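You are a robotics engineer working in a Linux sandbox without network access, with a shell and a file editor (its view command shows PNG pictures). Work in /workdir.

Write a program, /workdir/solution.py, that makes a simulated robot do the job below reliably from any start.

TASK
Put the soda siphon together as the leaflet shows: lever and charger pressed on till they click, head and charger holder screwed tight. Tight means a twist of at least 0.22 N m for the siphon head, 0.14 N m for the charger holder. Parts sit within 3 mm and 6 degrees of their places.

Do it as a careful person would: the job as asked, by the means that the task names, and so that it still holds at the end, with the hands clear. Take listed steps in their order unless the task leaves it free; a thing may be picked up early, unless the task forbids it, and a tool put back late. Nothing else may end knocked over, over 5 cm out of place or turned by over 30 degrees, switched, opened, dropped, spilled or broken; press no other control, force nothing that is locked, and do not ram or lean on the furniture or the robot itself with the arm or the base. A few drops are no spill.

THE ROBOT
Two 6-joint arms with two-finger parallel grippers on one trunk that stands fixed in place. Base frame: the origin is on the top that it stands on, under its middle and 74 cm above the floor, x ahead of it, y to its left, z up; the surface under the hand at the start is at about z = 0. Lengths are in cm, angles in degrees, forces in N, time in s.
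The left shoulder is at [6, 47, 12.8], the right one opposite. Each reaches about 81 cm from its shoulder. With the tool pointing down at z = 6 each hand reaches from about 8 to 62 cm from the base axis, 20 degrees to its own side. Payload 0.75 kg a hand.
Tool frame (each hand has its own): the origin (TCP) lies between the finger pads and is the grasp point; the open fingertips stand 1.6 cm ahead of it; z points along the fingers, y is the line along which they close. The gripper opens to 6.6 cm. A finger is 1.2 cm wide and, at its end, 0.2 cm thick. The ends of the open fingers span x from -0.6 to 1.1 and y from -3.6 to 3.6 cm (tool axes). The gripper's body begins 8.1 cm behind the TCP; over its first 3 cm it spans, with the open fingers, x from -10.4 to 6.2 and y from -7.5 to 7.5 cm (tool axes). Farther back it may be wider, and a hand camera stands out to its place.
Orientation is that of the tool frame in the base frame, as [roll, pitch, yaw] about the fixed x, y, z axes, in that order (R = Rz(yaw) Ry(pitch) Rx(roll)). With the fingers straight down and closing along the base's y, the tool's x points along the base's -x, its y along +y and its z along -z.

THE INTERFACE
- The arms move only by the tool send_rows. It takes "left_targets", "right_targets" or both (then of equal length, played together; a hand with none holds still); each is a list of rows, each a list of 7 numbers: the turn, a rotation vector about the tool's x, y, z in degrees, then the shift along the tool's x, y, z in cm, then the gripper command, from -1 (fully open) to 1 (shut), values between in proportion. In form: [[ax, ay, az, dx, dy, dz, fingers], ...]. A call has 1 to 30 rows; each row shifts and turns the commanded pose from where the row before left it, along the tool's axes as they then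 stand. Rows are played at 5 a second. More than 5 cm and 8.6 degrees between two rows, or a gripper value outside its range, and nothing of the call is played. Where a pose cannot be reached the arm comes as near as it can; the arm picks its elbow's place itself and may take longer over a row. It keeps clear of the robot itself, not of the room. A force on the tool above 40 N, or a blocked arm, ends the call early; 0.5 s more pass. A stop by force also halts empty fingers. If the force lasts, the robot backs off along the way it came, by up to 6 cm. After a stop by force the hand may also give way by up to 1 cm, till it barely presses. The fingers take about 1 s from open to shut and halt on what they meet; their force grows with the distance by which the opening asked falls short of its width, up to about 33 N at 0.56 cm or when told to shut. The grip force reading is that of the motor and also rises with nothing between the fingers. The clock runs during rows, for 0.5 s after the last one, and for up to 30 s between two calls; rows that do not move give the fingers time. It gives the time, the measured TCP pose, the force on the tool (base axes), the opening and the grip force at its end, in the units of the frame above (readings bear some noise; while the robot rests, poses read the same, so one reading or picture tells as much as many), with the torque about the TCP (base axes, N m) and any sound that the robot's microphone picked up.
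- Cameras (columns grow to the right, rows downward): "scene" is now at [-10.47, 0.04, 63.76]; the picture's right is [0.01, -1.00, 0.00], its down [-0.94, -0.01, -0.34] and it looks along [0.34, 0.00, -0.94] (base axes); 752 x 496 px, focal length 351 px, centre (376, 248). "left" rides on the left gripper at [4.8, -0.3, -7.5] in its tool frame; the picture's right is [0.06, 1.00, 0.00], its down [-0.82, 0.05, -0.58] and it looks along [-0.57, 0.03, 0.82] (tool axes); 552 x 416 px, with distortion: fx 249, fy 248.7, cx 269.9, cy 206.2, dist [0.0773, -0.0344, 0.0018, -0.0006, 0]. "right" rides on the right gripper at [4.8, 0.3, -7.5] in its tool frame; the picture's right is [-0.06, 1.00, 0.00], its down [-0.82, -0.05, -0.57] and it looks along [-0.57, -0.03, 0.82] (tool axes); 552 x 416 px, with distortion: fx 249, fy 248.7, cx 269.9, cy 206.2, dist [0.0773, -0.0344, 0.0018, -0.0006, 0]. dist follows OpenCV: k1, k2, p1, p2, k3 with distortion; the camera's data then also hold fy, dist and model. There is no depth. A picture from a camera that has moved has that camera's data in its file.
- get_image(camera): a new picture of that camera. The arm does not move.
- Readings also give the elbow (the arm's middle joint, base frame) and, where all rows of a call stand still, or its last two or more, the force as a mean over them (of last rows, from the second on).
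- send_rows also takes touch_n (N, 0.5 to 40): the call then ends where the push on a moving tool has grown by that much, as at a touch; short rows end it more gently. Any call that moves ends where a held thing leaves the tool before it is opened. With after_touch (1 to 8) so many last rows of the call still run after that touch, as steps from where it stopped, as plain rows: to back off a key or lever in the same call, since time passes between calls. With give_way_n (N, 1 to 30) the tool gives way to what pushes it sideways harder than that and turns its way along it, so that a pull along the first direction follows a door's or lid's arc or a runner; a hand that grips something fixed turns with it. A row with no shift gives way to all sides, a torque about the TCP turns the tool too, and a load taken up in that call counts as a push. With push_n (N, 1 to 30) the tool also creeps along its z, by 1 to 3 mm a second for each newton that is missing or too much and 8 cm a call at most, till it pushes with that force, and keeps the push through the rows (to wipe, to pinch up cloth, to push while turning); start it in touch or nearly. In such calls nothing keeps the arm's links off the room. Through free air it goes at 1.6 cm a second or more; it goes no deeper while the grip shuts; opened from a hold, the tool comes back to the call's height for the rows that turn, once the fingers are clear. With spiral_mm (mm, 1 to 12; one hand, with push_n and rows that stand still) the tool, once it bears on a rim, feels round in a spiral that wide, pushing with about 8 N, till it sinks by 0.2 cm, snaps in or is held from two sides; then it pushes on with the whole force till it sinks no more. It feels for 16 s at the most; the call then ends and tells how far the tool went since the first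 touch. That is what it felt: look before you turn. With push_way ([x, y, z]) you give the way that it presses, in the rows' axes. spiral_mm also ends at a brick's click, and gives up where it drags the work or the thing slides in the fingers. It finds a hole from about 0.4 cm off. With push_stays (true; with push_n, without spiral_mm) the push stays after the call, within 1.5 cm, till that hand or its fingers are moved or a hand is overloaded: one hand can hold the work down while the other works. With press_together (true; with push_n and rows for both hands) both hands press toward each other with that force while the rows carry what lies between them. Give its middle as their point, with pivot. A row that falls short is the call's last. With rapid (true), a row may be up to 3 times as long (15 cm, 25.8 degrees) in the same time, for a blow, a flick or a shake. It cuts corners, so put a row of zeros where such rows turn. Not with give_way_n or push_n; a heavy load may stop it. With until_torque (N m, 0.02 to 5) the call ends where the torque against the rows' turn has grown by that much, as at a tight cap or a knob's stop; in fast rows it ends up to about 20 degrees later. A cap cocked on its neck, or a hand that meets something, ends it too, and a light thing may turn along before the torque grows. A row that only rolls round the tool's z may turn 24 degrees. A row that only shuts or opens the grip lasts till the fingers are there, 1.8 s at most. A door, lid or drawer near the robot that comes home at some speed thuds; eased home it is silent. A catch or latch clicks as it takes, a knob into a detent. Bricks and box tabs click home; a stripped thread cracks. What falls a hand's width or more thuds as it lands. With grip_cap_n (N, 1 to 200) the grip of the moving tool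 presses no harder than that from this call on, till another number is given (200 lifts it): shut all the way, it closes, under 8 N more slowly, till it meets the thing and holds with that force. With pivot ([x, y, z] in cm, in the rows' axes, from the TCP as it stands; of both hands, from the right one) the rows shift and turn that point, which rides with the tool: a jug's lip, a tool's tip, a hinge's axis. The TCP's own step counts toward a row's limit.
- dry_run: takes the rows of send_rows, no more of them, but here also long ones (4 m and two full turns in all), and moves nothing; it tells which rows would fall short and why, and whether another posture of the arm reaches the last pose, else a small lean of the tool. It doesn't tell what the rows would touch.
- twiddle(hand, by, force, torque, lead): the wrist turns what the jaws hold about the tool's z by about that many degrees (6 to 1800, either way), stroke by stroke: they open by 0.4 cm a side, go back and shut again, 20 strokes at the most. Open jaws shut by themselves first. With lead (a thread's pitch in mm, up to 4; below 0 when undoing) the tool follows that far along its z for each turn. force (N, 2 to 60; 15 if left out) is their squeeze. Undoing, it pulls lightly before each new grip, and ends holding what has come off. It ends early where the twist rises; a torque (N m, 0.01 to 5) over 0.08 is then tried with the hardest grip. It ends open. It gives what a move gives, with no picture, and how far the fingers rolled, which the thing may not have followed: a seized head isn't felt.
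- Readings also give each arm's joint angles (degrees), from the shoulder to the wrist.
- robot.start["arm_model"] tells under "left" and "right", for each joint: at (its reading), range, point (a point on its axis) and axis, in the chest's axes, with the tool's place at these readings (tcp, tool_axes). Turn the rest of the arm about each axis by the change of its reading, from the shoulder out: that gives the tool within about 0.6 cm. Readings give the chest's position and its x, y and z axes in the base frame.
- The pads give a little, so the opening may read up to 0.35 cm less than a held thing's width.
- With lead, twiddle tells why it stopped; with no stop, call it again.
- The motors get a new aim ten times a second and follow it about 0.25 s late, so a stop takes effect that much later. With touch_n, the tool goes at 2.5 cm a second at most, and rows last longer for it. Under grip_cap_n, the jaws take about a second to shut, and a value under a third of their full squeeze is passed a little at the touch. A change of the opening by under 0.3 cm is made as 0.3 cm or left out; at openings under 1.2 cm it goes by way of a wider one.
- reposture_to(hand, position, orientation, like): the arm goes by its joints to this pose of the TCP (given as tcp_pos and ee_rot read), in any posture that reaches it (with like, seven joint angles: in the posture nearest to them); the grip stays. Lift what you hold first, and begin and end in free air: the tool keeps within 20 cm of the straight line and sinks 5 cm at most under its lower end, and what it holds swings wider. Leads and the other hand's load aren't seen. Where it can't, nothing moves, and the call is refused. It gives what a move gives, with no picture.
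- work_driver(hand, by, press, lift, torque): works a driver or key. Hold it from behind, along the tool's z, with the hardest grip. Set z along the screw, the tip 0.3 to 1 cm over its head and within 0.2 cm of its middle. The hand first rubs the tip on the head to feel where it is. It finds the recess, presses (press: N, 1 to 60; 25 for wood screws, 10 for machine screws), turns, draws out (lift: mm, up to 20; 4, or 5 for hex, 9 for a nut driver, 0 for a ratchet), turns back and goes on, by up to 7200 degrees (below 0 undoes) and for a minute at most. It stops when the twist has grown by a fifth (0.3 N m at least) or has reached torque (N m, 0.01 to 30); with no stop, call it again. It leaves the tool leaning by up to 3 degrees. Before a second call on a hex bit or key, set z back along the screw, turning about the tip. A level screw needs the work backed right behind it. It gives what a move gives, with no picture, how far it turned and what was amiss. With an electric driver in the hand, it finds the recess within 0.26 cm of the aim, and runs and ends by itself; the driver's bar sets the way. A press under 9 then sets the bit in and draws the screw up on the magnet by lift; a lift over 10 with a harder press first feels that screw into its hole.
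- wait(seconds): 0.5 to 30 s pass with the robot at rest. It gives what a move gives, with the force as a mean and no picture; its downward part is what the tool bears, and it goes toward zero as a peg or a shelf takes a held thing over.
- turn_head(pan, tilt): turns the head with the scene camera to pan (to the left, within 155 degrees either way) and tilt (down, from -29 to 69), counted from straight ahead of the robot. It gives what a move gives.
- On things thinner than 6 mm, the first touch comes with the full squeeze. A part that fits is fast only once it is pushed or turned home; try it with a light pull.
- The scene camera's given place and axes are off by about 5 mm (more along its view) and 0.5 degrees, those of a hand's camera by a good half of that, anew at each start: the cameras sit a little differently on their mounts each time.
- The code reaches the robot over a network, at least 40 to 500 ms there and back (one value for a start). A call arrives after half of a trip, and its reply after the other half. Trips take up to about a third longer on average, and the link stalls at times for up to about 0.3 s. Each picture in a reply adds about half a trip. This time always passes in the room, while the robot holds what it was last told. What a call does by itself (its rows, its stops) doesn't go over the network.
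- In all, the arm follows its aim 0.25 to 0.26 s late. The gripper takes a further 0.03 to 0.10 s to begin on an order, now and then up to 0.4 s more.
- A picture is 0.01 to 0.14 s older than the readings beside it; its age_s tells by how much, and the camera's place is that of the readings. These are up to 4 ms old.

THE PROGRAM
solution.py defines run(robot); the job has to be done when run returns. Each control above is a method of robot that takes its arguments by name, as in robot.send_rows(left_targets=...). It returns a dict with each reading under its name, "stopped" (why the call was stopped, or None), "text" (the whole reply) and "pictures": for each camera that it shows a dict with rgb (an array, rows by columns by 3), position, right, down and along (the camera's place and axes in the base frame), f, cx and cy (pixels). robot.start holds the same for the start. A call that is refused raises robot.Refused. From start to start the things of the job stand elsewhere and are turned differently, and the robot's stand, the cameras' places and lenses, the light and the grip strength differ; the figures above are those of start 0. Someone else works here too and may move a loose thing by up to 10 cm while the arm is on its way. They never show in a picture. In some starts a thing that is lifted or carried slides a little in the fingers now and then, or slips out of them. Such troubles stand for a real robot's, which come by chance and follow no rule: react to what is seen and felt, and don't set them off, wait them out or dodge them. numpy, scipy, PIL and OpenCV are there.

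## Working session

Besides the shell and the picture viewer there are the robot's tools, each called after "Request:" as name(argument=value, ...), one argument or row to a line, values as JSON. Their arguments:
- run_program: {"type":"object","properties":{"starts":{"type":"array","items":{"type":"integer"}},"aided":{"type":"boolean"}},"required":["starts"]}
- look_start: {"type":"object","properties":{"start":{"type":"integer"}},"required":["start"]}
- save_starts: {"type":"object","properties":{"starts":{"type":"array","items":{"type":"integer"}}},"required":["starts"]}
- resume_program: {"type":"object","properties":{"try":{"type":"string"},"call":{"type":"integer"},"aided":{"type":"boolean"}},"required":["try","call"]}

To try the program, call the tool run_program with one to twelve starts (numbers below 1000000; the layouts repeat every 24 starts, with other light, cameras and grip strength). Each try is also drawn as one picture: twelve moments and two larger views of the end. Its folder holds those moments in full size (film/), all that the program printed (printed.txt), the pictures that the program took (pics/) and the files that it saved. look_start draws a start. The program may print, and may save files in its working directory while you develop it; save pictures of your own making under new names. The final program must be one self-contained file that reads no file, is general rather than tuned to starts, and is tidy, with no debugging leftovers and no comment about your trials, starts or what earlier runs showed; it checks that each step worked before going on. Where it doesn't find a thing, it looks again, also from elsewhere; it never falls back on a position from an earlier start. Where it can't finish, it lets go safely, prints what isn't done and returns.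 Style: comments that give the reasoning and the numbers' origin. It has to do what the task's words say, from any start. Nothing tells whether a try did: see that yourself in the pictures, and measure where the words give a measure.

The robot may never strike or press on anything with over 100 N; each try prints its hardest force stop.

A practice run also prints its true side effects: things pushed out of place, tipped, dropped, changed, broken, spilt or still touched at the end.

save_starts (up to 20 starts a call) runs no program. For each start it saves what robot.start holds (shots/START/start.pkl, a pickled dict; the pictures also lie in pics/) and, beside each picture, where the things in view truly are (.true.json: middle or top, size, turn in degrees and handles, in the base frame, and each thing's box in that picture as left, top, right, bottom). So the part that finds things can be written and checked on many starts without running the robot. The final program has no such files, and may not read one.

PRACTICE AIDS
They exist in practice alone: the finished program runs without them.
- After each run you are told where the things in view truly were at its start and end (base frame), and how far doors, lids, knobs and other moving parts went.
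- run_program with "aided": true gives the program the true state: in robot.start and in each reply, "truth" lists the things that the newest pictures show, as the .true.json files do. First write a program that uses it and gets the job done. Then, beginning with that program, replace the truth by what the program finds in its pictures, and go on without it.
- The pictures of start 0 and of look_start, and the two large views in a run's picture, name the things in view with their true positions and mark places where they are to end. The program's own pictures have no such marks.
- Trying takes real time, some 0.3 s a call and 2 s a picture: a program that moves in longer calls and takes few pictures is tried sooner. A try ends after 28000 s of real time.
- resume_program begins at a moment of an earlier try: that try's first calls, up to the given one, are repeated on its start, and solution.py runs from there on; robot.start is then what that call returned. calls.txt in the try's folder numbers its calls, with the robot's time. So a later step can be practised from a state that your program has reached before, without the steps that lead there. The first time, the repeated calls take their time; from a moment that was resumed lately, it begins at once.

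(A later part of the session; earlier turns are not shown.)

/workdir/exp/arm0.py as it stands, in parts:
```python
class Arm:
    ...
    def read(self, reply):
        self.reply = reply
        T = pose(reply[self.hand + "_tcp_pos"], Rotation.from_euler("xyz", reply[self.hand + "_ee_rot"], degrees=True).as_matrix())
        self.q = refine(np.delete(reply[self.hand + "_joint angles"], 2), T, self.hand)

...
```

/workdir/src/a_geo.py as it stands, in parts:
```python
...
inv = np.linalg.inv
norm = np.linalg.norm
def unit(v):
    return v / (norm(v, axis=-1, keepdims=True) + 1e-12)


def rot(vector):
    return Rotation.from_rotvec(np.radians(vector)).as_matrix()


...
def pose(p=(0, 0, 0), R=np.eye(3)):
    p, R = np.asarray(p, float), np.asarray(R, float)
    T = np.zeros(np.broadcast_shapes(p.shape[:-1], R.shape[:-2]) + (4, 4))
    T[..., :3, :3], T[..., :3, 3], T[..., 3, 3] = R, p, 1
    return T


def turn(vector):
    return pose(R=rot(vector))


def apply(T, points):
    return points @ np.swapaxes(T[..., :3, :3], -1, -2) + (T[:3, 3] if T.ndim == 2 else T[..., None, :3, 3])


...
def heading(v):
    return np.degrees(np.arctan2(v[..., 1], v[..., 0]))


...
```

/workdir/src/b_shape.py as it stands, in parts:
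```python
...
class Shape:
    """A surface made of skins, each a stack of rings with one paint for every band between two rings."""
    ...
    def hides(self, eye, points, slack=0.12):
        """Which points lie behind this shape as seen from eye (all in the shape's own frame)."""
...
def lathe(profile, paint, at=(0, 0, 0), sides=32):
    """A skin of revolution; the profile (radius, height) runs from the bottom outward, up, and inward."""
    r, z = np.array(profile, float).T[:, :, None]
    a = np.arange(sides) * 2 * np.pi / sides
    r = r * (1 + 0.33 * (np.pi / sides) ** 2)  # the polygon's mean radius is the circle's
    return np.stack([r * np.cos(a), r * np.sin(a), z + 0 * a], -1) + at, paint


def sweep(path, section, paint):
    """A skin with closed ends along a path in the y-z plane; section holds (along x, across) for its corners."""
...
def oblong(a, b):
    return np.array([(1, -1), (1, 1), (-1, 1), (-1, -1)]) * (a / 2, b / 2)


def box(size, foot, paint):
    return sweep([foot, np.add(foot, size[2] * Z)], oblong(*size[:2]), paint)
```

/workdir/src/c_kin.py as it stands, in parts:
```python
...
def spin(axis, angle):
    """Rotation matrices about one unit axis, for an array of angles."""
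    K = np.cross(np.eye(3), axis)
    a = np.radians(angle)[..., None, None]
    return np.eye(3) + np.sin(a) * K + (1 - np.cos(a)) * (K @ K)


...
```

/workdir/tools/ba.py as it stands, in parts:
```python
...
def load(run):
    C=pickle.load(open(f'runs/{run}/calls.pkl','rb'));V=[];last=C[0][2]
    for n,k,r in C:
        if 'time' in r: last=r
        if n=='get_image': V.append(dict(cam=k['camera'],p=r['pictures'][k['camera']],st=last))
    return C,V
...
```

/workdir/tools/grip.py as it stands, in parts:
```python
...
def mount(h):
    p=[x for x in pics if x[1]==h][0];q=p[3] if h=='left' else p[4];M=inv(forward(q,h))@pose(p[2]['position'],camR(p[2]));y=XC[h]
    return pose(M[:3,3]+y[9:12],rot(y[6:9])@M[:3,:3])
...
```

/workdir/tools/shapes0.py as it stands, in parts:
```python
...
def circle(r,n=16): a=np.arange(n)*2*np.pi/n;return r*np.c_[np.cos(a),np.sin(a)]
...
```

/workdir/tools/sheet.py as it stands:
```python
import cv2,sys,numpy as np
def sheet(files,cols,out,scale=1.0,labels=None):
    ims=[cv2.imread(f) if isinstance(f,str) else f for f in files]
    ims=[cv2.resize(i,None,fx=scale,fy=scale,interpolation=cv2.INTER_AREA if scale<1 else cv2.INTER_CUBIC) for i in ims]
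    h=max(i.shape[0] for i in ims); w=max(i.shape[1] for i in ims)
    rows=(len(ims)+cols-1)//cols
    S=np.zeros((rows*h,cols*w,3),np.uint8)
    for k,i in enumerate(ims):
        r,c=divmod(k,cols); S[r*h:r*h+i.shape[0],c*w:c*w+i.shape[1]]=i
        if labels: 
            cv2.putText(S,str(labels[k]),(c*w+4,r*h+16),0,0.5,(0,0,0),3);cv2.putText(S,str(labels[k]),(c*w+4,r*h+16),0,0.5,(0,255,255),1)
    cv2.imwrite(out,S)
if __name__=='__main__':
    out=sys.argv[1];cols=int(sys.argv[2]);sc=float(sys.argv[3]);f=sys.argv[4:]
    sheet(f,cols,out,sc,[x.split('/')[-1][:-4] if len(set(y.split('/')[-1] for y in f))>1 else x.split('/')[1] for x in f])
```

View /workdir/view/a.png

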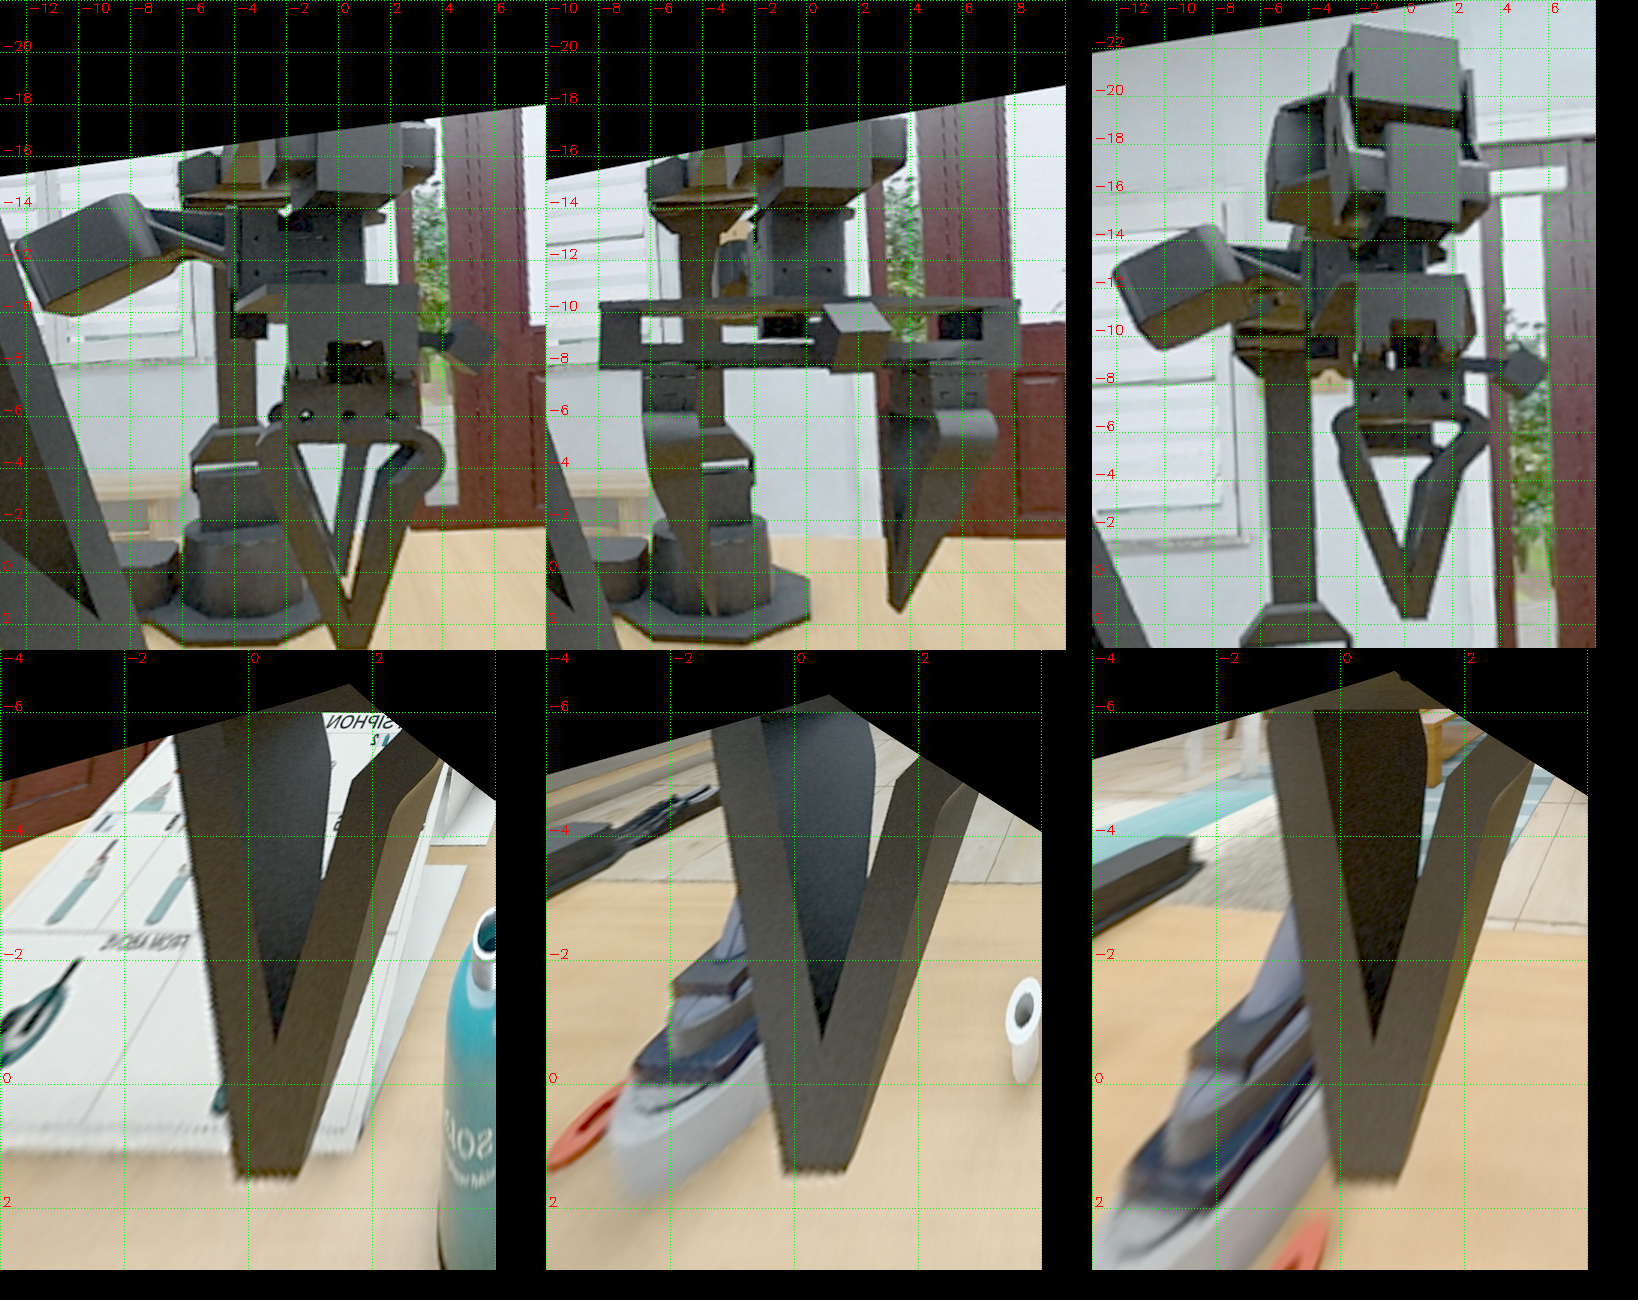

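View /workdir/view/b.png

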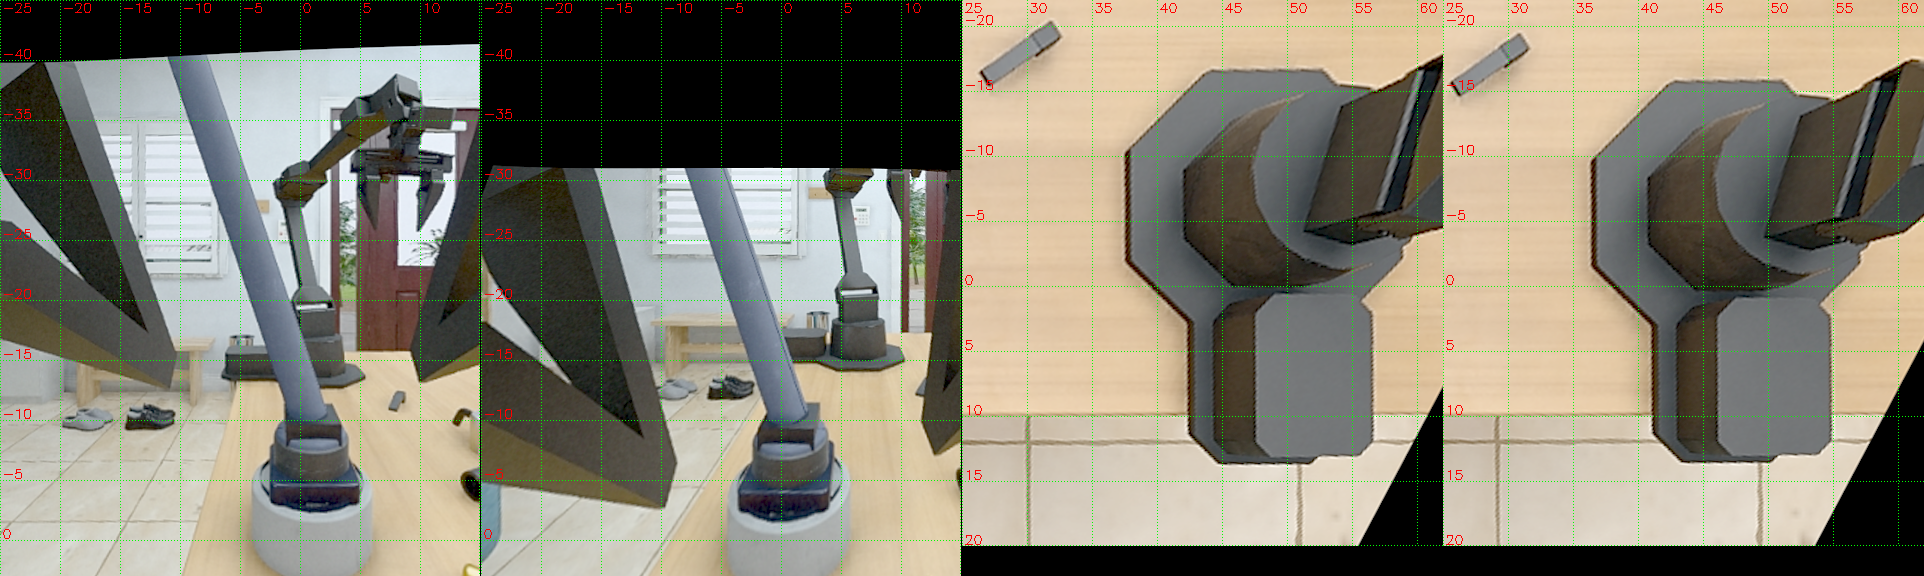

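```bash
cd /workdir; cat >> src/b_shape.py <<'E'


def hoop(radius, sides=12):
    a = np.arange(sides) * 2 * np.pi / sides
    return radius * np.c_[np.cos(a), np.sin(a)]


# The parts as measured in close pictures, each upright as it is in the finished siphon, origin under its axis.
# Faces painted "any" mirror their surroundings or lie in shade; their edges are not looked for.
SOCKET = 3.42
SHAPES = {
    "bottle": Shape(lathe([(0, 0), (3.1, 0), (3.1, 0.9), (3, 0.9), (3, 11), (2.93, 11.95), (2.49, 13), (1.41, 13.55),
                           (1.41, 15.4), (1.13, 15.4), (1.13, 12), (0, 12)],
                          "any any any teal teal teal teal any white any any"), grain=0.5),
    "neck tube": Shape(lathe([(0.74, 0), (1.02, 0), (1.02, 4.6), (1.4, 4.6), (1.4, 4.8), (0.74, 4.8), (0.74, 0)],
                             "pale pale pale white white any")),
    "dip tube": Shape(lathe([(0, 0), (0.39, 0), (0.39, 13), (0.65, 13.75), (1.39, 13.75), (1.39, 13.95), (0.48, 13.95),
                             (0.48, 15.3), (0, 15.3)], "pale pale grey grey grey grey grey grey"), grain=0.4),
    "gasket": Shape(lathe([(0.56, 0), (1.34, 0), (1.34, 0.8), (0.56, 0.8), (0.56, 0)], "red")),
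    "head": Shape(lathe([(0, 0), (2.05, 0), (2.05, 2.4), (1.82, 4.3), (1, 4.5), (0, 4.6)], "any any any white white"),
                  lathe([(0, 2.6), (1.15, 2.6), (1.15, 3.6), (0.94, 3.6), (0.94, 4.67), (0.54, 4.67), (0.54, 3.6),
                         (0, 3.6)], "any any any gold gold any any", SOCKET * X, 24),
                  box((1, 1.5, 1), (2.2, 0, 2.6), "any"), box((0.78, 0.78, 1.1), (0, 0, 4.4), "any"),
                  sweep([(0, -1.7, 3.46), (0, -4.15, 3.39), (0, -5.47, 1.33)], hoop(0.53), "black")),
    "lever": Shape(box((1.57, 1.57, 1.04), (0, 0, 0), "black"), box((1.55, 2.02, 0.6), (0, 0.25, 1.04), "black"),
                   sweep([(0, 1.1, 1.47), (0, 5.22, 0.28)], oblong(1.38, 0.44), "black")),
    "charger": Shape(lathe([(0, 0), (0.42, 0), (0.42, 1.05), (0.88, 2.06), (0.88, 6.05), (0.64, 6.35), (0, 6.5)],
                           "gold", sides=24)),
    "holder": Shape(lathe([(0, 6), (1, 6), (1, 0), (1.34, 0), (1.34, 6.5), (1.1, 6.92), (0, 7)], "black", sides=24)),
    "block": Shape(box((19, 7, 3), (0, 0, 0), "any any birch"), grain=0.5),
    "leaflet": Shape(sweep([(0, 0, 0.1), (0, 18.9, 26.4)], oblong(42, 0.3), "paper"), grain=1.5),
}
E
cat > src/d_body.py <<'E'


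# ---------------------------------------------------------------- room
# The arms are sets of balls (x, y, z, radius); everything else is boxes and cylinders.

def balls(a, b, count):
    return np.linspace(a, b, count)


def solid(low, high, round_=False, frame=np.eye(4)):
    low, high = np.array(low, float), np.array(high, float)
    return frame @ pose((low + high) / 2), (high - low) / 2, round_


def post(radius, z0, z1, x=0.0, y=0.0, frame=np.eye(4)):
    return solid((x - radius, y - radius, z0), (x + radius, y + radius, z1), True, frame)


# The robot's fixed parts, from pictures: the camera mast, and each arm's plate, column and rear box.
STAND = [post(5, -1, 4.6), post(3.9, 4, 11), post(1.9, 0, 60, frame=pose(10 * Z, rot(-17.3 * Y)))]
for y in (47, -47):
    STAND += [post(10.4, -1, 1.1, 6, y), post(7, 0, 9, 6, y), post(5.5, 8, 15.5, 6, y),
              solid((-14, y - 5.5, -1), (0, y + 5.5, 6.5))]

SOLIDS = {
    "bottle": [post(3.15, 0, 13.2), post(1.45, 13, 15.4)],
    "neck tube": [post(1.4, 0, 4.8)],
    "dip tube": [post(0.5, 0, 15.3), post(1.4, 13.7, 14)],
    "gasket": [post(1.35, 0, 0.8)],
    "head": [post(2.05, 0, 4.6), post(0.55, 4, 5.5), post(1.15, 2.6, 4.7, SOCKET), solid((-0.55, -6, 1), (0.55, -2, 4))],
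    "lever": [solid((-0.8, -0.8, 0), (0.8, 5.3, 1.7))],
    "charger": [post(0.9, 0, 6.5)],
    "holder": [post(1.35, 0, 7)],
    "block": [solid((-9.5, -3.5, 0), (9.5, 3.5, 3))],
    # The board with all that stands under it, and whatever it may hide from the camera behind it.
    "leaflet": [solid((-21.3, 0, -20), (21.3, 33, 0.4), frame=turn(54.3 * X)), solid((-34, 19, 0), (34, 50, 27))],
}

PAD_X, TIP = 0.3, 1.6   # the fingers' centre line, and their tips, in the tool's frame
HAND = np.r_[balls((-0.4, -6.3, -9.2, 2.1), (-0.4, 6.3, -9.2, 2.1), 7),      # rail
             balls((1.1, -6.3, -9.2, 2.1), (1.1, 6.3, -9.2, 2.1), 7),
             balls((3.4, 0, -8.8, 1.0), (5.1, 0, -8.4, 1.7), 2),             # hand camera
             balls((-1.6, 0, -12, 3.6), (-9.4, 0, -12, 3.7), 4),             # motor and bracket
             balls((0, 0, -15.5, 4.2), (0, 0, -20, 4.2), 3)]                 # wrist
FOREARM = balls((0, 0, 0, 3.8), (0, 0, 25, 3.8), 8)
UPPER_ARM = balls((0, 0, 7, 3.6), (0, 0, 30, 3.6), 7)


def finger_section(z):
    """Half the width, and the thickness, of the wedge-shaped finger at this z of the tool's frame."""
    back = np.minimum(TIP - z, 7.6)
    return 0.52 + 0.27 * back, 0.2 + 0.36 * back


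def finger_balls(opening):
    z = np.array([1.5, 1.1, 0.5, -0.3, -1.3, -2.6, -4.1, -5.8, -7.2])
    half, thick = finger_section(z)
    return np.concatenate([np.c_[PAD_X + edge * (half - thick / 2), side * (opening + thick) / 2, z, 0.56 * thick]
                           for side in (1, -1) for edge in (1, -1)])


def finger_shape(opening, side, spare):
    """One finger as the hand camera sees it, made larger by spare on all sides."""
    rings = []
    for z in (-8, -8, -5, TIP + spare, TIP + spare):
        half, thick = finger_section(z - (z < 0))
        rings.append(np.c_[oblong(2 * (half + spare), thick + 2 * spare) + (PAD_X, side * (opening + thick) / 2),
                           [z] * 4])
    rings[0], rings[-1] = rings[0] * 0 + rings[0].mean(0), rings[-1] * 0 + rings[-1].mean(0)
    return np.array(rings), "black"


def placed(name, T):
    return [(T @ frame, half, round_) for frame, half, round_ in SOLIDS[name]]


def distance(solids, points):
    """Signed distance from each point to the nearest solid."""
    flat = points.reshape(-1, 3).astype(np.float32)
    best = np.full(len(flat), 99.0, np.float32)
    for frame, half, round_ in solids:
        frame, half = frame.astype(np.float32), half.astype(np.float32)
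        x, y, z = abs(frame[:3, :3].T @ (flat - frame[:3, 3]).T)
        x, y = (np.hypot(x, y) - half[0], np.float32(-99)) if round_ else (x - half[0], y - half[1])
        z = z - half[2]
        outside = np.sqrt(np.maximum(x, 0) ** 2 + np.maximum(y, 0) ** 2 + np.maximum(z, 0) ** 2)
        best = np.minimum(best, outside + np.minimum(np.maximum(np.maximum(x, y), z), 0))
    return best.reshape(points.shape[:-1])


def blocked(solids, spheres, eye, points):
    """Which points are hidden from eye by these solids and balls."""
    rays = points - eye
    hidden = np.zeros(len(rays), bool)
    for frame, half, round_ in solids:
        half = half * ((0.85, 0.85, 1) if round_ else 1)
        start, way = (eye - frame[:3, 3]) @ frame[:3, :3], rays @ frame[:3, :3] + 1e-9
        a, b = (-half - start) / way, (half - start) / way
        enter, leave = np.minimum(a, b).max(1), np.maximum(a, b).min(1)
        hidden |= (enter < leave) & (leave > 0) & (enter < 1)
    centres, length = spheres[:, :3] - eye, norm(rays, axis=1)[:, None]
    along = (rays / length) @ centres.T
    inside = (centres ** 2).sum(1) - along ** 2 < spheres[:, 3] ** 2
    return hidden | (inside & (along > 0) & (along < length - spheres[:, 3])).any(1)


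def spread(points, count):
    """So many of the points, as far from each other as can be."""
    chosen, far = [], norm(points - points.mean(0), axis=1)
    for _ in range(count):
        chosen.append(points[far.argmax()])
        far = np.minimum(far if len(chosen) > 1 else np.inf, norm(points - chosen[-1], axis=1))
    return np.array(chosen)


HULL = {name: spread(shape.mid, 70 if name == "bottle" else 24) for name, shape in SHAPES.items()}
E
cat > src/f_view.py <<'E'


# ---------------------------------------------------------------- pictures

def ramp(value, zero, one):
    return np.clip((value - zero) / (one - zero), 0, 1)


def sample(image, pixels):
    pixels = pixels.astype(np.float32)
    flat = pixels.reshape(-1, 2)
    flat = np.r_[flat, np.zeros((-len(flat) % 256, 2), np.float32)].reshape(-1, 256, 2)
    if not flat.size:
        return np.zeros(pixels.shape[:-1] + image.shape[2:], np.float32)
    out = cv2.remap(image, flat, None, cv2.INTER_LINEAR, borderMode=cv2.BORDER_REPLICATE)
    return out.reshape((-1,) + image.shape[2:])[:pixels.size // 2].reshape(pixels.shape[:-1] + image.shape[2:])


def given_pose(picture):
    axes = Rotation.from_matrix(np.array([picture["right"], picture["down"], picture["along"]]).T)
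    return pose(picture["position"], axes.as_matrix())


class View:
    """A picture with its lens, its place (camera), and what of the robot was in the way when it was taken."""

    def __init__(self, picture, spheres=np.zeros((0, 4))):
        self.rgb, self.camera, self.spheres = picture["rgb"], given_pose(picture), spheres
        self.focal = np.array([picture["f"], picture.get("fy", picture["f"])])
        self.centre = np.array([picture["cx"], picture["cy"]])
        self.lens = np.array(picture.get("dist", np.zeros(5)), float)
        self.arm = self.q = self.tool = self.fingers = self.wood = None
        self.maps = {}

    @property
    def eye(self):
        return self.camera[:3, 3]

    def project(self, points):
        local = (points - self.eye) @ self.camera[:3, :3]
        x, y = np.moveaxis(local[..., :2] / np.maximum(local[..., 2:], 0.01), -1, 0)
        k1, k2, p1, p2, k3 = self.lens
        rr = np.minimum(x * x + y * y, 2.6)  # the lens model holds only inside the picture
        radial = 1 + rr * (k1 + rr * (k2 + rr * k3))
        bent = [x * radial + 2 * p1 * x * y + p2 * (rr + 2 * x * x), y * radial + p1 * (rr + 2 * y * y) + 2 * p2 * x * y]
        return np.stack(bent, -1) * self.focal + self.centre

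    def bearings(self, pixels):
        """Unit rays through these pixels, in the camera's axes."""
        flat = ((pixels - self.centre) / self.focal).reshape(-1, 1, 2)
        flat = cv2.undistortPointsIter(flat, np.eye(3), self.lens, None, None, (3, 30, 1e-9)).reshape(-1, 2)
        return unit(np.c_[flat, np.ones(len(flat))])

    def sees(self, points, things=()):
        """Which points are in the picture, and hidden neither by the robot nor by things (name, pose)."""
        pixels = self.project(points)
        seen = ((pixels > 3) & (pixels < np.array(self.rgb.shape[1::-1]) - 4)).all(1)
        seen &= (points - self.eye) @ self.camera[:3, 2] > 1
        seen[seen] = ~blocked(STAND, self.spheres, self.eye, points[seen])
        screens = [(SHAPES[name], T) for name, T in things] + ([(self.fingers, self.tool)] if self.fingers else [])
        for shape, T in screens:
            local, eye = apply(inv(T), points), apply(inv(T), self.eye)
            near = seen & (norm(np.cross(unit(local - eye), shape.centre - eye), axis=1) < shape.radius)
            if near.any():
                seen[near] = ~shape.hides(eye, local[near])
        return seen

    def table_colours(self):
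        """Colours from the middle of the table, which is mostly bare wood."""
        points = np.mgrid[2:23, -32:33, 0:1].reshape(3, -1).T * 1.0
        return sample(self.rgb, self.project(points[self.sees(points)]))

    def paint(self, name):
        """How much each pixel looks like this paint (0 to 1). Colours are taken as log ratios to the bare wood,
        which cancels the camera's brightness and cast: a neutral surface has warm = -0.28 and yellow = -0.44."""
        if name not in self.maps:
            r, g, b = np.log((self.rgb + np.float32(8)) / (self.wood + 8).astype(np.float32)).transpose(2, 0, 1)
            light, warm, yellow = g, r - g, g - b
            neutral = -warm - yellow
            self.maps[name] = {
                "black": lambda: ramp((r + g) / 2, -0.6, -1.25) * ramp(abs(warm), 0.9, 0.6),
                "red": lambda: ramp(warm, 0.25, 0.7),
                "teal": lambda: ramp(warm, -0.4, -0.9),
                "gold": lambda: ramp(yellow - 2 * warm, 0.12, 0.5) * ramp(yellow, -0.05, 0.15) * ramp(light, -1.2, -0.6),
                "white": lambda: ramp(neutral, 0.25, 0.6) * ramp(light, -0.5, 0.0) * ramp(warm, -0.9, -0.6),
                "paper": lambda: ramp(neutral, 0.2, 0.45) * ramp(light, -0.4, 0.0),
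                "pale": lambda: ramp(neutral, 0.1, 0.45) * ramp(light, -1.0, -0.5),
                "grey": lambda: ramp(neutral, 0.35, 0.8) * ramp(light, 0.15, -0.15) * ramp(light, -1.5, -1.0)
                * ramp(warm, -0.9, -0.6),
                "birch": lambda: ramp(light - warm, 0.05, 0.3) * ramp(neutral, 0.5, 0.35) * ramp(yellow, 0.35, 0.2),
                "wood": lambda: ramp(abs(warm), 0.16, 0.08) * ramp(abs(yellow - 0.08), 0.3, 0.2) * ramp(light, -0.9, -0.6),
            }[name]().astype(np.float32)
        return self.maps[name]

    def outline(self, shape, T, things=()):
        """The shape's visible edges at pose T: points, pixels, outward normals, lengths in pixels, and paints."""
        mid, run, out, inner, outer = shape.outline(apply(inv(T), self.eye))
        flip = inner == "any"
        paints, out = np.where(flip, outer, inner), np.where(flip[:, None], -out, out)
        points = apply(T, mid)
        keep = (paints != "") & (paints != "any")
        keep[keep] = self.sees(points[keep], things)
        points, pixels = points[keep], self.project(points[keep])
        along = self.project(points + 0.1 * run[keep] @ T[:3, :3].T) - pixels
        normals = unit(along[:, ::-1] * (1, -1))
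        normals *= np.sign((normals * (self.project(points + 0.02 * out[keep] @ T[:3, :3].T) - pixels)).sum(1))[:, None]
        return points, pixels, normals, np.minimum(10 * norm(along, axis=1), 6), paints[keep]

    def contrast(self, pixels, normals, paints, depth=1.5):
        """How much more of its paint lies just inside each edge than just outside (pixels: edges, ..., 2)."""
        out = np.zeros(pixels.shape[:-1])
        step = depth * normals.reshape((-1,) + (1,) * (pixels.ndim - 2) + (2,))
        for name in set(paints):
            k, image = paints == name, self.paint(name)
            out[k] = sample(image, pixels[k] - step[k]) - sample(image, pixels[k] + step[k])
        return out

    def edges(self, pixels, normals, paints, reach):
        """Along each normal: how far off the likeliest true edge is, in pixels, and how sure that is (0 to 1)."""
        offsets = np.arange(-np.ceil(reach) - 1, np.ceil(reach) + 1.1, 0.5)
        line = pixels[:, None] + offsets[:, None] * normals[:, None]
        if "smooth" not in self.maps:
            self.maps["smooth"] = cv2.GaussianBlur(self.rgb.astype(np.float32), (0, 0), 0.6)
        colours = sample(self.maps["smooth"], line)
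        slope = norm(colours[:, 2:] - colours[:, :-2], axis=2)
        before, here, after, offsets = slope[:, :-2], slope[:, 1:-1], slope[:, 2:], offsets[2:-2]
        sure = ramp(self.contrast(line[:, 2:-2], normals, paints), 0.03, 0.4) * ramp(here, 2, 9)
        merit = sure * np.sqrt(here) * (here >= before) * (here > after) * np.exp(-(offsets / reach) ** 2)
        i, k = np.arange(len(pixels)), merit.argmax(1)
        bulge = (before - after)[i, k] / np.minimum((before - 2 * here + after)[i, k], -1e-6)
        return offsets[k] + 0.25 * np.clip(bulge, -1, 1), sure[i, k] * (merit[i, k] > 0)


def fit(shape, start, views, spread_, things=(), reach=(6, 4, 2.5, 1.5, 1.5), frame=None):
    """The pose near start at which the shape's edges lie on those in the pictures, and the share that does.
    spread_ is how far it may have shifted and turned, along and about the axes of frame."""
    frame = pose(start[:3, 3]) if frame is None else frame
    pivot, axes = frame[:3, 3], frame[:3, :3]
    stiffness, x, T = np.diag(1 / np.array(spread_, float) ** 2), np.zeros(6), start
    for span in reach:
        H, pull, found, total = stiffness.copy(), -stiffness @ x, 0.0, 0.0
        for view in views:
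            points, pixels, normals, length, paints = view.outline(shape, T, things)
            if len(points) < 4:
                continue
            off, sure = view.edges(pixels, normals, paints, span)
            slope = np.stack([((view.project(points + 0.01 * a) - pixels) * normals).sum(1) for a in np.eye(3)], 1) * 100
            J = np.c_[slope @ axes, np.radians(np.cross(points - pivot - axes @ x[:3], slope) @ axes)]
            weight = length * sure / (1 + (2 * off / span) ** 2) / span ** 2
            H += J.T @ (J * weight[:, None])
            pull += J.T @ (weight * off)
            found += (length * sure * ramp(abs(off), 1.6, 0.6)).sum()
            total += length.sum()
        x = x + np.linalg.solve(H, pull)
        T = frame @ pose(x[:3], rot(x[3:])) @ inv(frame) @ start
    return T, found / (total + 15)


def find_leaflet(view):
    """The leaflet's pose: the one that covers the most paper, and has bare wood before and beside its foot."""
    board = np.array([(x, 0.583 * s, 0.812 * s) for x in np.linspace(-20, 20, 9) for s in (1, 4, 9, 16, 24)])
    rim = np.array([(x, -y, 0) for x in np.linspace(-21, 21, 12) for y in (1, 2.5)]
                   + [(x, y, 0) for x in (-23, 23) for y in (0, 2, 4)])
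    paper, wood = cv2.blur(view.paint("paper"), (5, 5)), cv2.blur(view.paint("wood"), (5, 5))

    def merit(grid):
        T = pose(grid * (1, 1, 0), spin(Z, grid[:, 2]))
        a, b = view.project(apply(T, board)), view.project(apply(T, rim))
        shown = ((a > 0) & (a < paper.shape[::-1])).all(-1)
        return ((sample(paper, a) - sample(wood, a)) * shown).mean(1) + (sample(wood, b) - sample(paper, b)).mean(1)

    grid = np.mgrid[-40:51:2, -40:41:4, -180:180:10].reshape(3, -1).T * 1.0
    grid = grid[(spin(Z, grid[:, 2])[:, :2, 1] * grid[:, :2]).sum(1) > 4]  # it faces the robot
    for step in (0.7, 0.25):
        grid = grid[merit(grid).argmax()] + np.mgrid[-4:5, -4:5, -4:5].reshape(3, -1).T * (step, step, 2.5 * step)
    x, y, yaw = grid[merit(grid).argmax()]
    return fit(SHAPES["leaflet"], pose((x, y, 0), rot(yaw * Z)), [view], (1, 1, 0.01, 0.1, 0.1, 2))
E
cat > tools/lib.py <<'E'
import sys,pickle,json,glob,time,os
_R='/workdir/'
for _f in sorted(glob.glob(_R+'src/*.py')): exec(compile(open(_f).read(),_f,'exec'))
sys.path.insert(0,_R+'tools')
from sheet import sheet
np.set_printoptions(precision=2,suppress=True,linewidth=200)
def overlay(view,items,things=(),box_=None,sz=None,gain=1.):
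    """items: (shape,T)"""
    O=[view.outline(s,T,things) for s,T in items]
    H,W=view.rgb.shape[:2];A=np.array([[1.,0,0],[0,1,0]]);size=(W,H)
    if sz:
        u=np.concatenate([view.project(apply(T,s.mid[::7])) for s,T in items]);lo=np.clip(u.min(0),0,[W,H]);hi=np.clip(u.max(0),0,[W,H]);c=(lo+hi)/2;k=sz/((hi-lo).max()*1.15+24)
        A=np.array([[k,0,sz/2-k*c[0]],[0,k,sz/2-k*c[1]]]);size=(sz,sz)
    im=cv2.warpAffine(view.rgb[...,::-1],A,size,flags=cv2.INTER_CUBIC);im=(255*(im/255)**(1/gain)).astype(np.uint8)
    for P,u,n,l,p in O:
        if not len(u): continue
        off,sure=view.edges(u,n,p,1.5)
        for q,g in zip(u@A[:,:2].T+A[:,2],sure*ramp(abs(off),1.6,.6)): cv2.circle(im,tuple((q*16).astype(int)),14,(0,255,0) if g>.4 else (255,0,255),-1,cv2.LINE_AA,4)
    return im
E
cat > tools/t_leaf.py <<'E'
import sys;sys.path.insert(0,'/workdir/tools')
from lib import *
ims=[]
for s in range(40):
    st=pickle.load(open(f'shots/{s}/start.pkl','rb'));v=View(st['pictures']['scene']);v.wood=np.median(v.table_colours(),0)
    t=time.time();T,sc=find_leaflet(v);c=apply(T,np.array([0,9.5,0]))
    tr=[(o['centre'][:2],o['yaw']) for cam in('scene','left','right') for o in json.load(open(f'shots/{s}/pics/000_{cam}.true.json'))['things'] if o['name']=='leaflet' and o['centre'][0]<50]
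    print(s,v.wood,c[:2],heading(T[:3,0]).round(),round(sc,2),tr[:1],round(time.time()-t,1))
    if s in(9,15,33,39): ims.append(overlay(v,[(SHAPES['leaflet'],T)]))
    if s in(7,22):
        for g in(('red','gold','teal'),('white','black','grey'),('birch','wood','pale')): ims.append((np.dstack([v.paint(n) for n in g[::-1]])*255).astype(np.uint8))
sheet(ims,4,'view/a.png',.66)
E
python3 tools/t_leaf.py
```

```text
0 [170. 136.  92.] [38.84 -5.41] -88.0 0.52 [([38.7, -4.9], -88.0)] 0.2
1 [209. 160. 113.] [43.14 -0.83] -92.0 0.4 [] 0.1
2 [163. 127.  88.] [43.84  3.95] -89.0 0.55 [] 0.1
3 [199. 157. 113.] [42.42 -6.74] -89.0 0.54 [] 0.1
4 [168. 131.  87.] [42.39  0.59] -88.0 0.32 [([42.2, 0.8], -88.0)] 0.1
5 [194. 148. 103.] [38.11 -3.72] -87.0 0.53 [([38.1, -4.0], -87.0)] 0.1
6 [164. 125.  78.] [40.67  5.29] -92.0 0.48 [([40.8, 4.7], -92.0)] 0.1
7 [142. 108.  75.] [42.21 -6.72] -89.0 0.52 [] 0.1
8 [190. 148. 102.] [43.57  6.11] -94.0 0.49 [([42.8, 4.8], -94.0)] 0.1
9 [206. 162. 107.] [ 34.13 -36.66] -90.0 0.3 [] 0.1
10 [214. 169. 128.] [42.34  7.19] -88.0 0.38 [([42.5, 8.2], -87.0)] 0.1
11 [145. 104.  68.] [42.37 -1.77] -88.0 0.47 [([42.8, -2.2], -87.0)] 0.1
12 [166. 132.  91.] [42.22 -2.74] -91.0 0.44 [([42.2, -2.5], -90.0)] 0.1
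13 [148. 114.  82.] [42.77 -0.08] -94.0 0.39 [([42.7, -0.3], -94.0)] 0.1
14 [162. 126.  84.] [ 44.84 -11.63] -90.0 0.34 [([43.9, -11.7], -90.0)] 0.1
15 [212. 153.  97.] [ 39.75 -31.75] -89.0 0.31 [] 0.1
16 [172. 144. 113.] [44.45  7.32] -89.0 0.5 [([43.1, 6.3], -89.0)] 0.1
17 [195. 153. 107.] [42.2   1.49] -91.0 0.36 [] 0.1
18 [172. 133.  89.] [28.21 -9.57] -91.0 0.36 [] 0.1
19 [198. 166. 125.] [31.53 -3.03] -85.0 0.4 [] 0.1
20 [143. 110.  76.] [38.79 -9.7 ] -88.0 0.35 [([38.5, -8.1], -89.0)] 0.1
21 [160. 120.  80.] [42.82  6.11] -92.0 0.38 [([42.5, 5.9], -92.0)] 0.1
22 [151. 121.  82.] [41.38  1.89] -90.0 0.29 [([41.3, 2.5], -88.0)] 0.1
23 [165. 129.  92.] [44.6  -5.38] -88.0 0.56 [([42.9, -4.0], -88.0)] 0.1
24 [144. 110.  73.] [38.8  -4.93] -89.0 0.45 [([38.7, -4.9], -88.0)] 0.1
25 [149. 117.  78.] [43.8   2.29] -91.0 0.41 [] 0.1
26 [229. 198. 157.] [44.13  3.3 ] -89.0 0.5 [] 0.1
27 [205. 172. 128.] [42.41 -6.27] -90.0 0.55 [] 0.1
28 [195. 150. 106.] [42.78  1.84] -88.0 0.52 [([42.2, 0.8], -88.0)] 0.1
29 [168. 130.  88.] [40.05 -4.8 ] -87.0 0.34 [([38.1, -4.0], -87.0)] 0.1
30 [175. 143. 104.] [40.56  4.25] -91.0 0.44 [([40.8, 4.7], -92.0)] 0.1
31 [195. 153. 103.] [41.29 -5.16] -89.0 0.49 [([41.5, -5.6], -89.0)] 0.1
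32 [201. 162. 113.] [43.49  5.18] -94.0 0.4 [([42.8, 4.8], -94.0)] 0.1
33 [181. 133.  85.] [ 35.1  -37.74] -90.0 0.38 [] 0.1
34 [172. 137.  98.] [41.96  8.97] -86.0 0.43 [([42.5, 8.2], -87.0)] 0.1
35 [161. 121.  74.] [43.56 -3.61] -88.0 0.36 [([42.8, -2.2], -87.0)] 0.1
36 [155. 118.  80.] [41.99 -2.39] -90.0 0.56 [([42.2, -2.5], -90.0)] 0.1
37 [156. 124.  84.] [42.49  0.01] -94.0 0.38 [([42.7, -0.3], -94.0)] 0.1
38 [159. 134. 100.] [ 43.96 -12.73] -90.0 0.39 [([43.9, -11.7], -90.0)] 0.1
39 [150. 116.  81.] [ 39.41 -36.13] -90.0 0.38 [] 0.1
```

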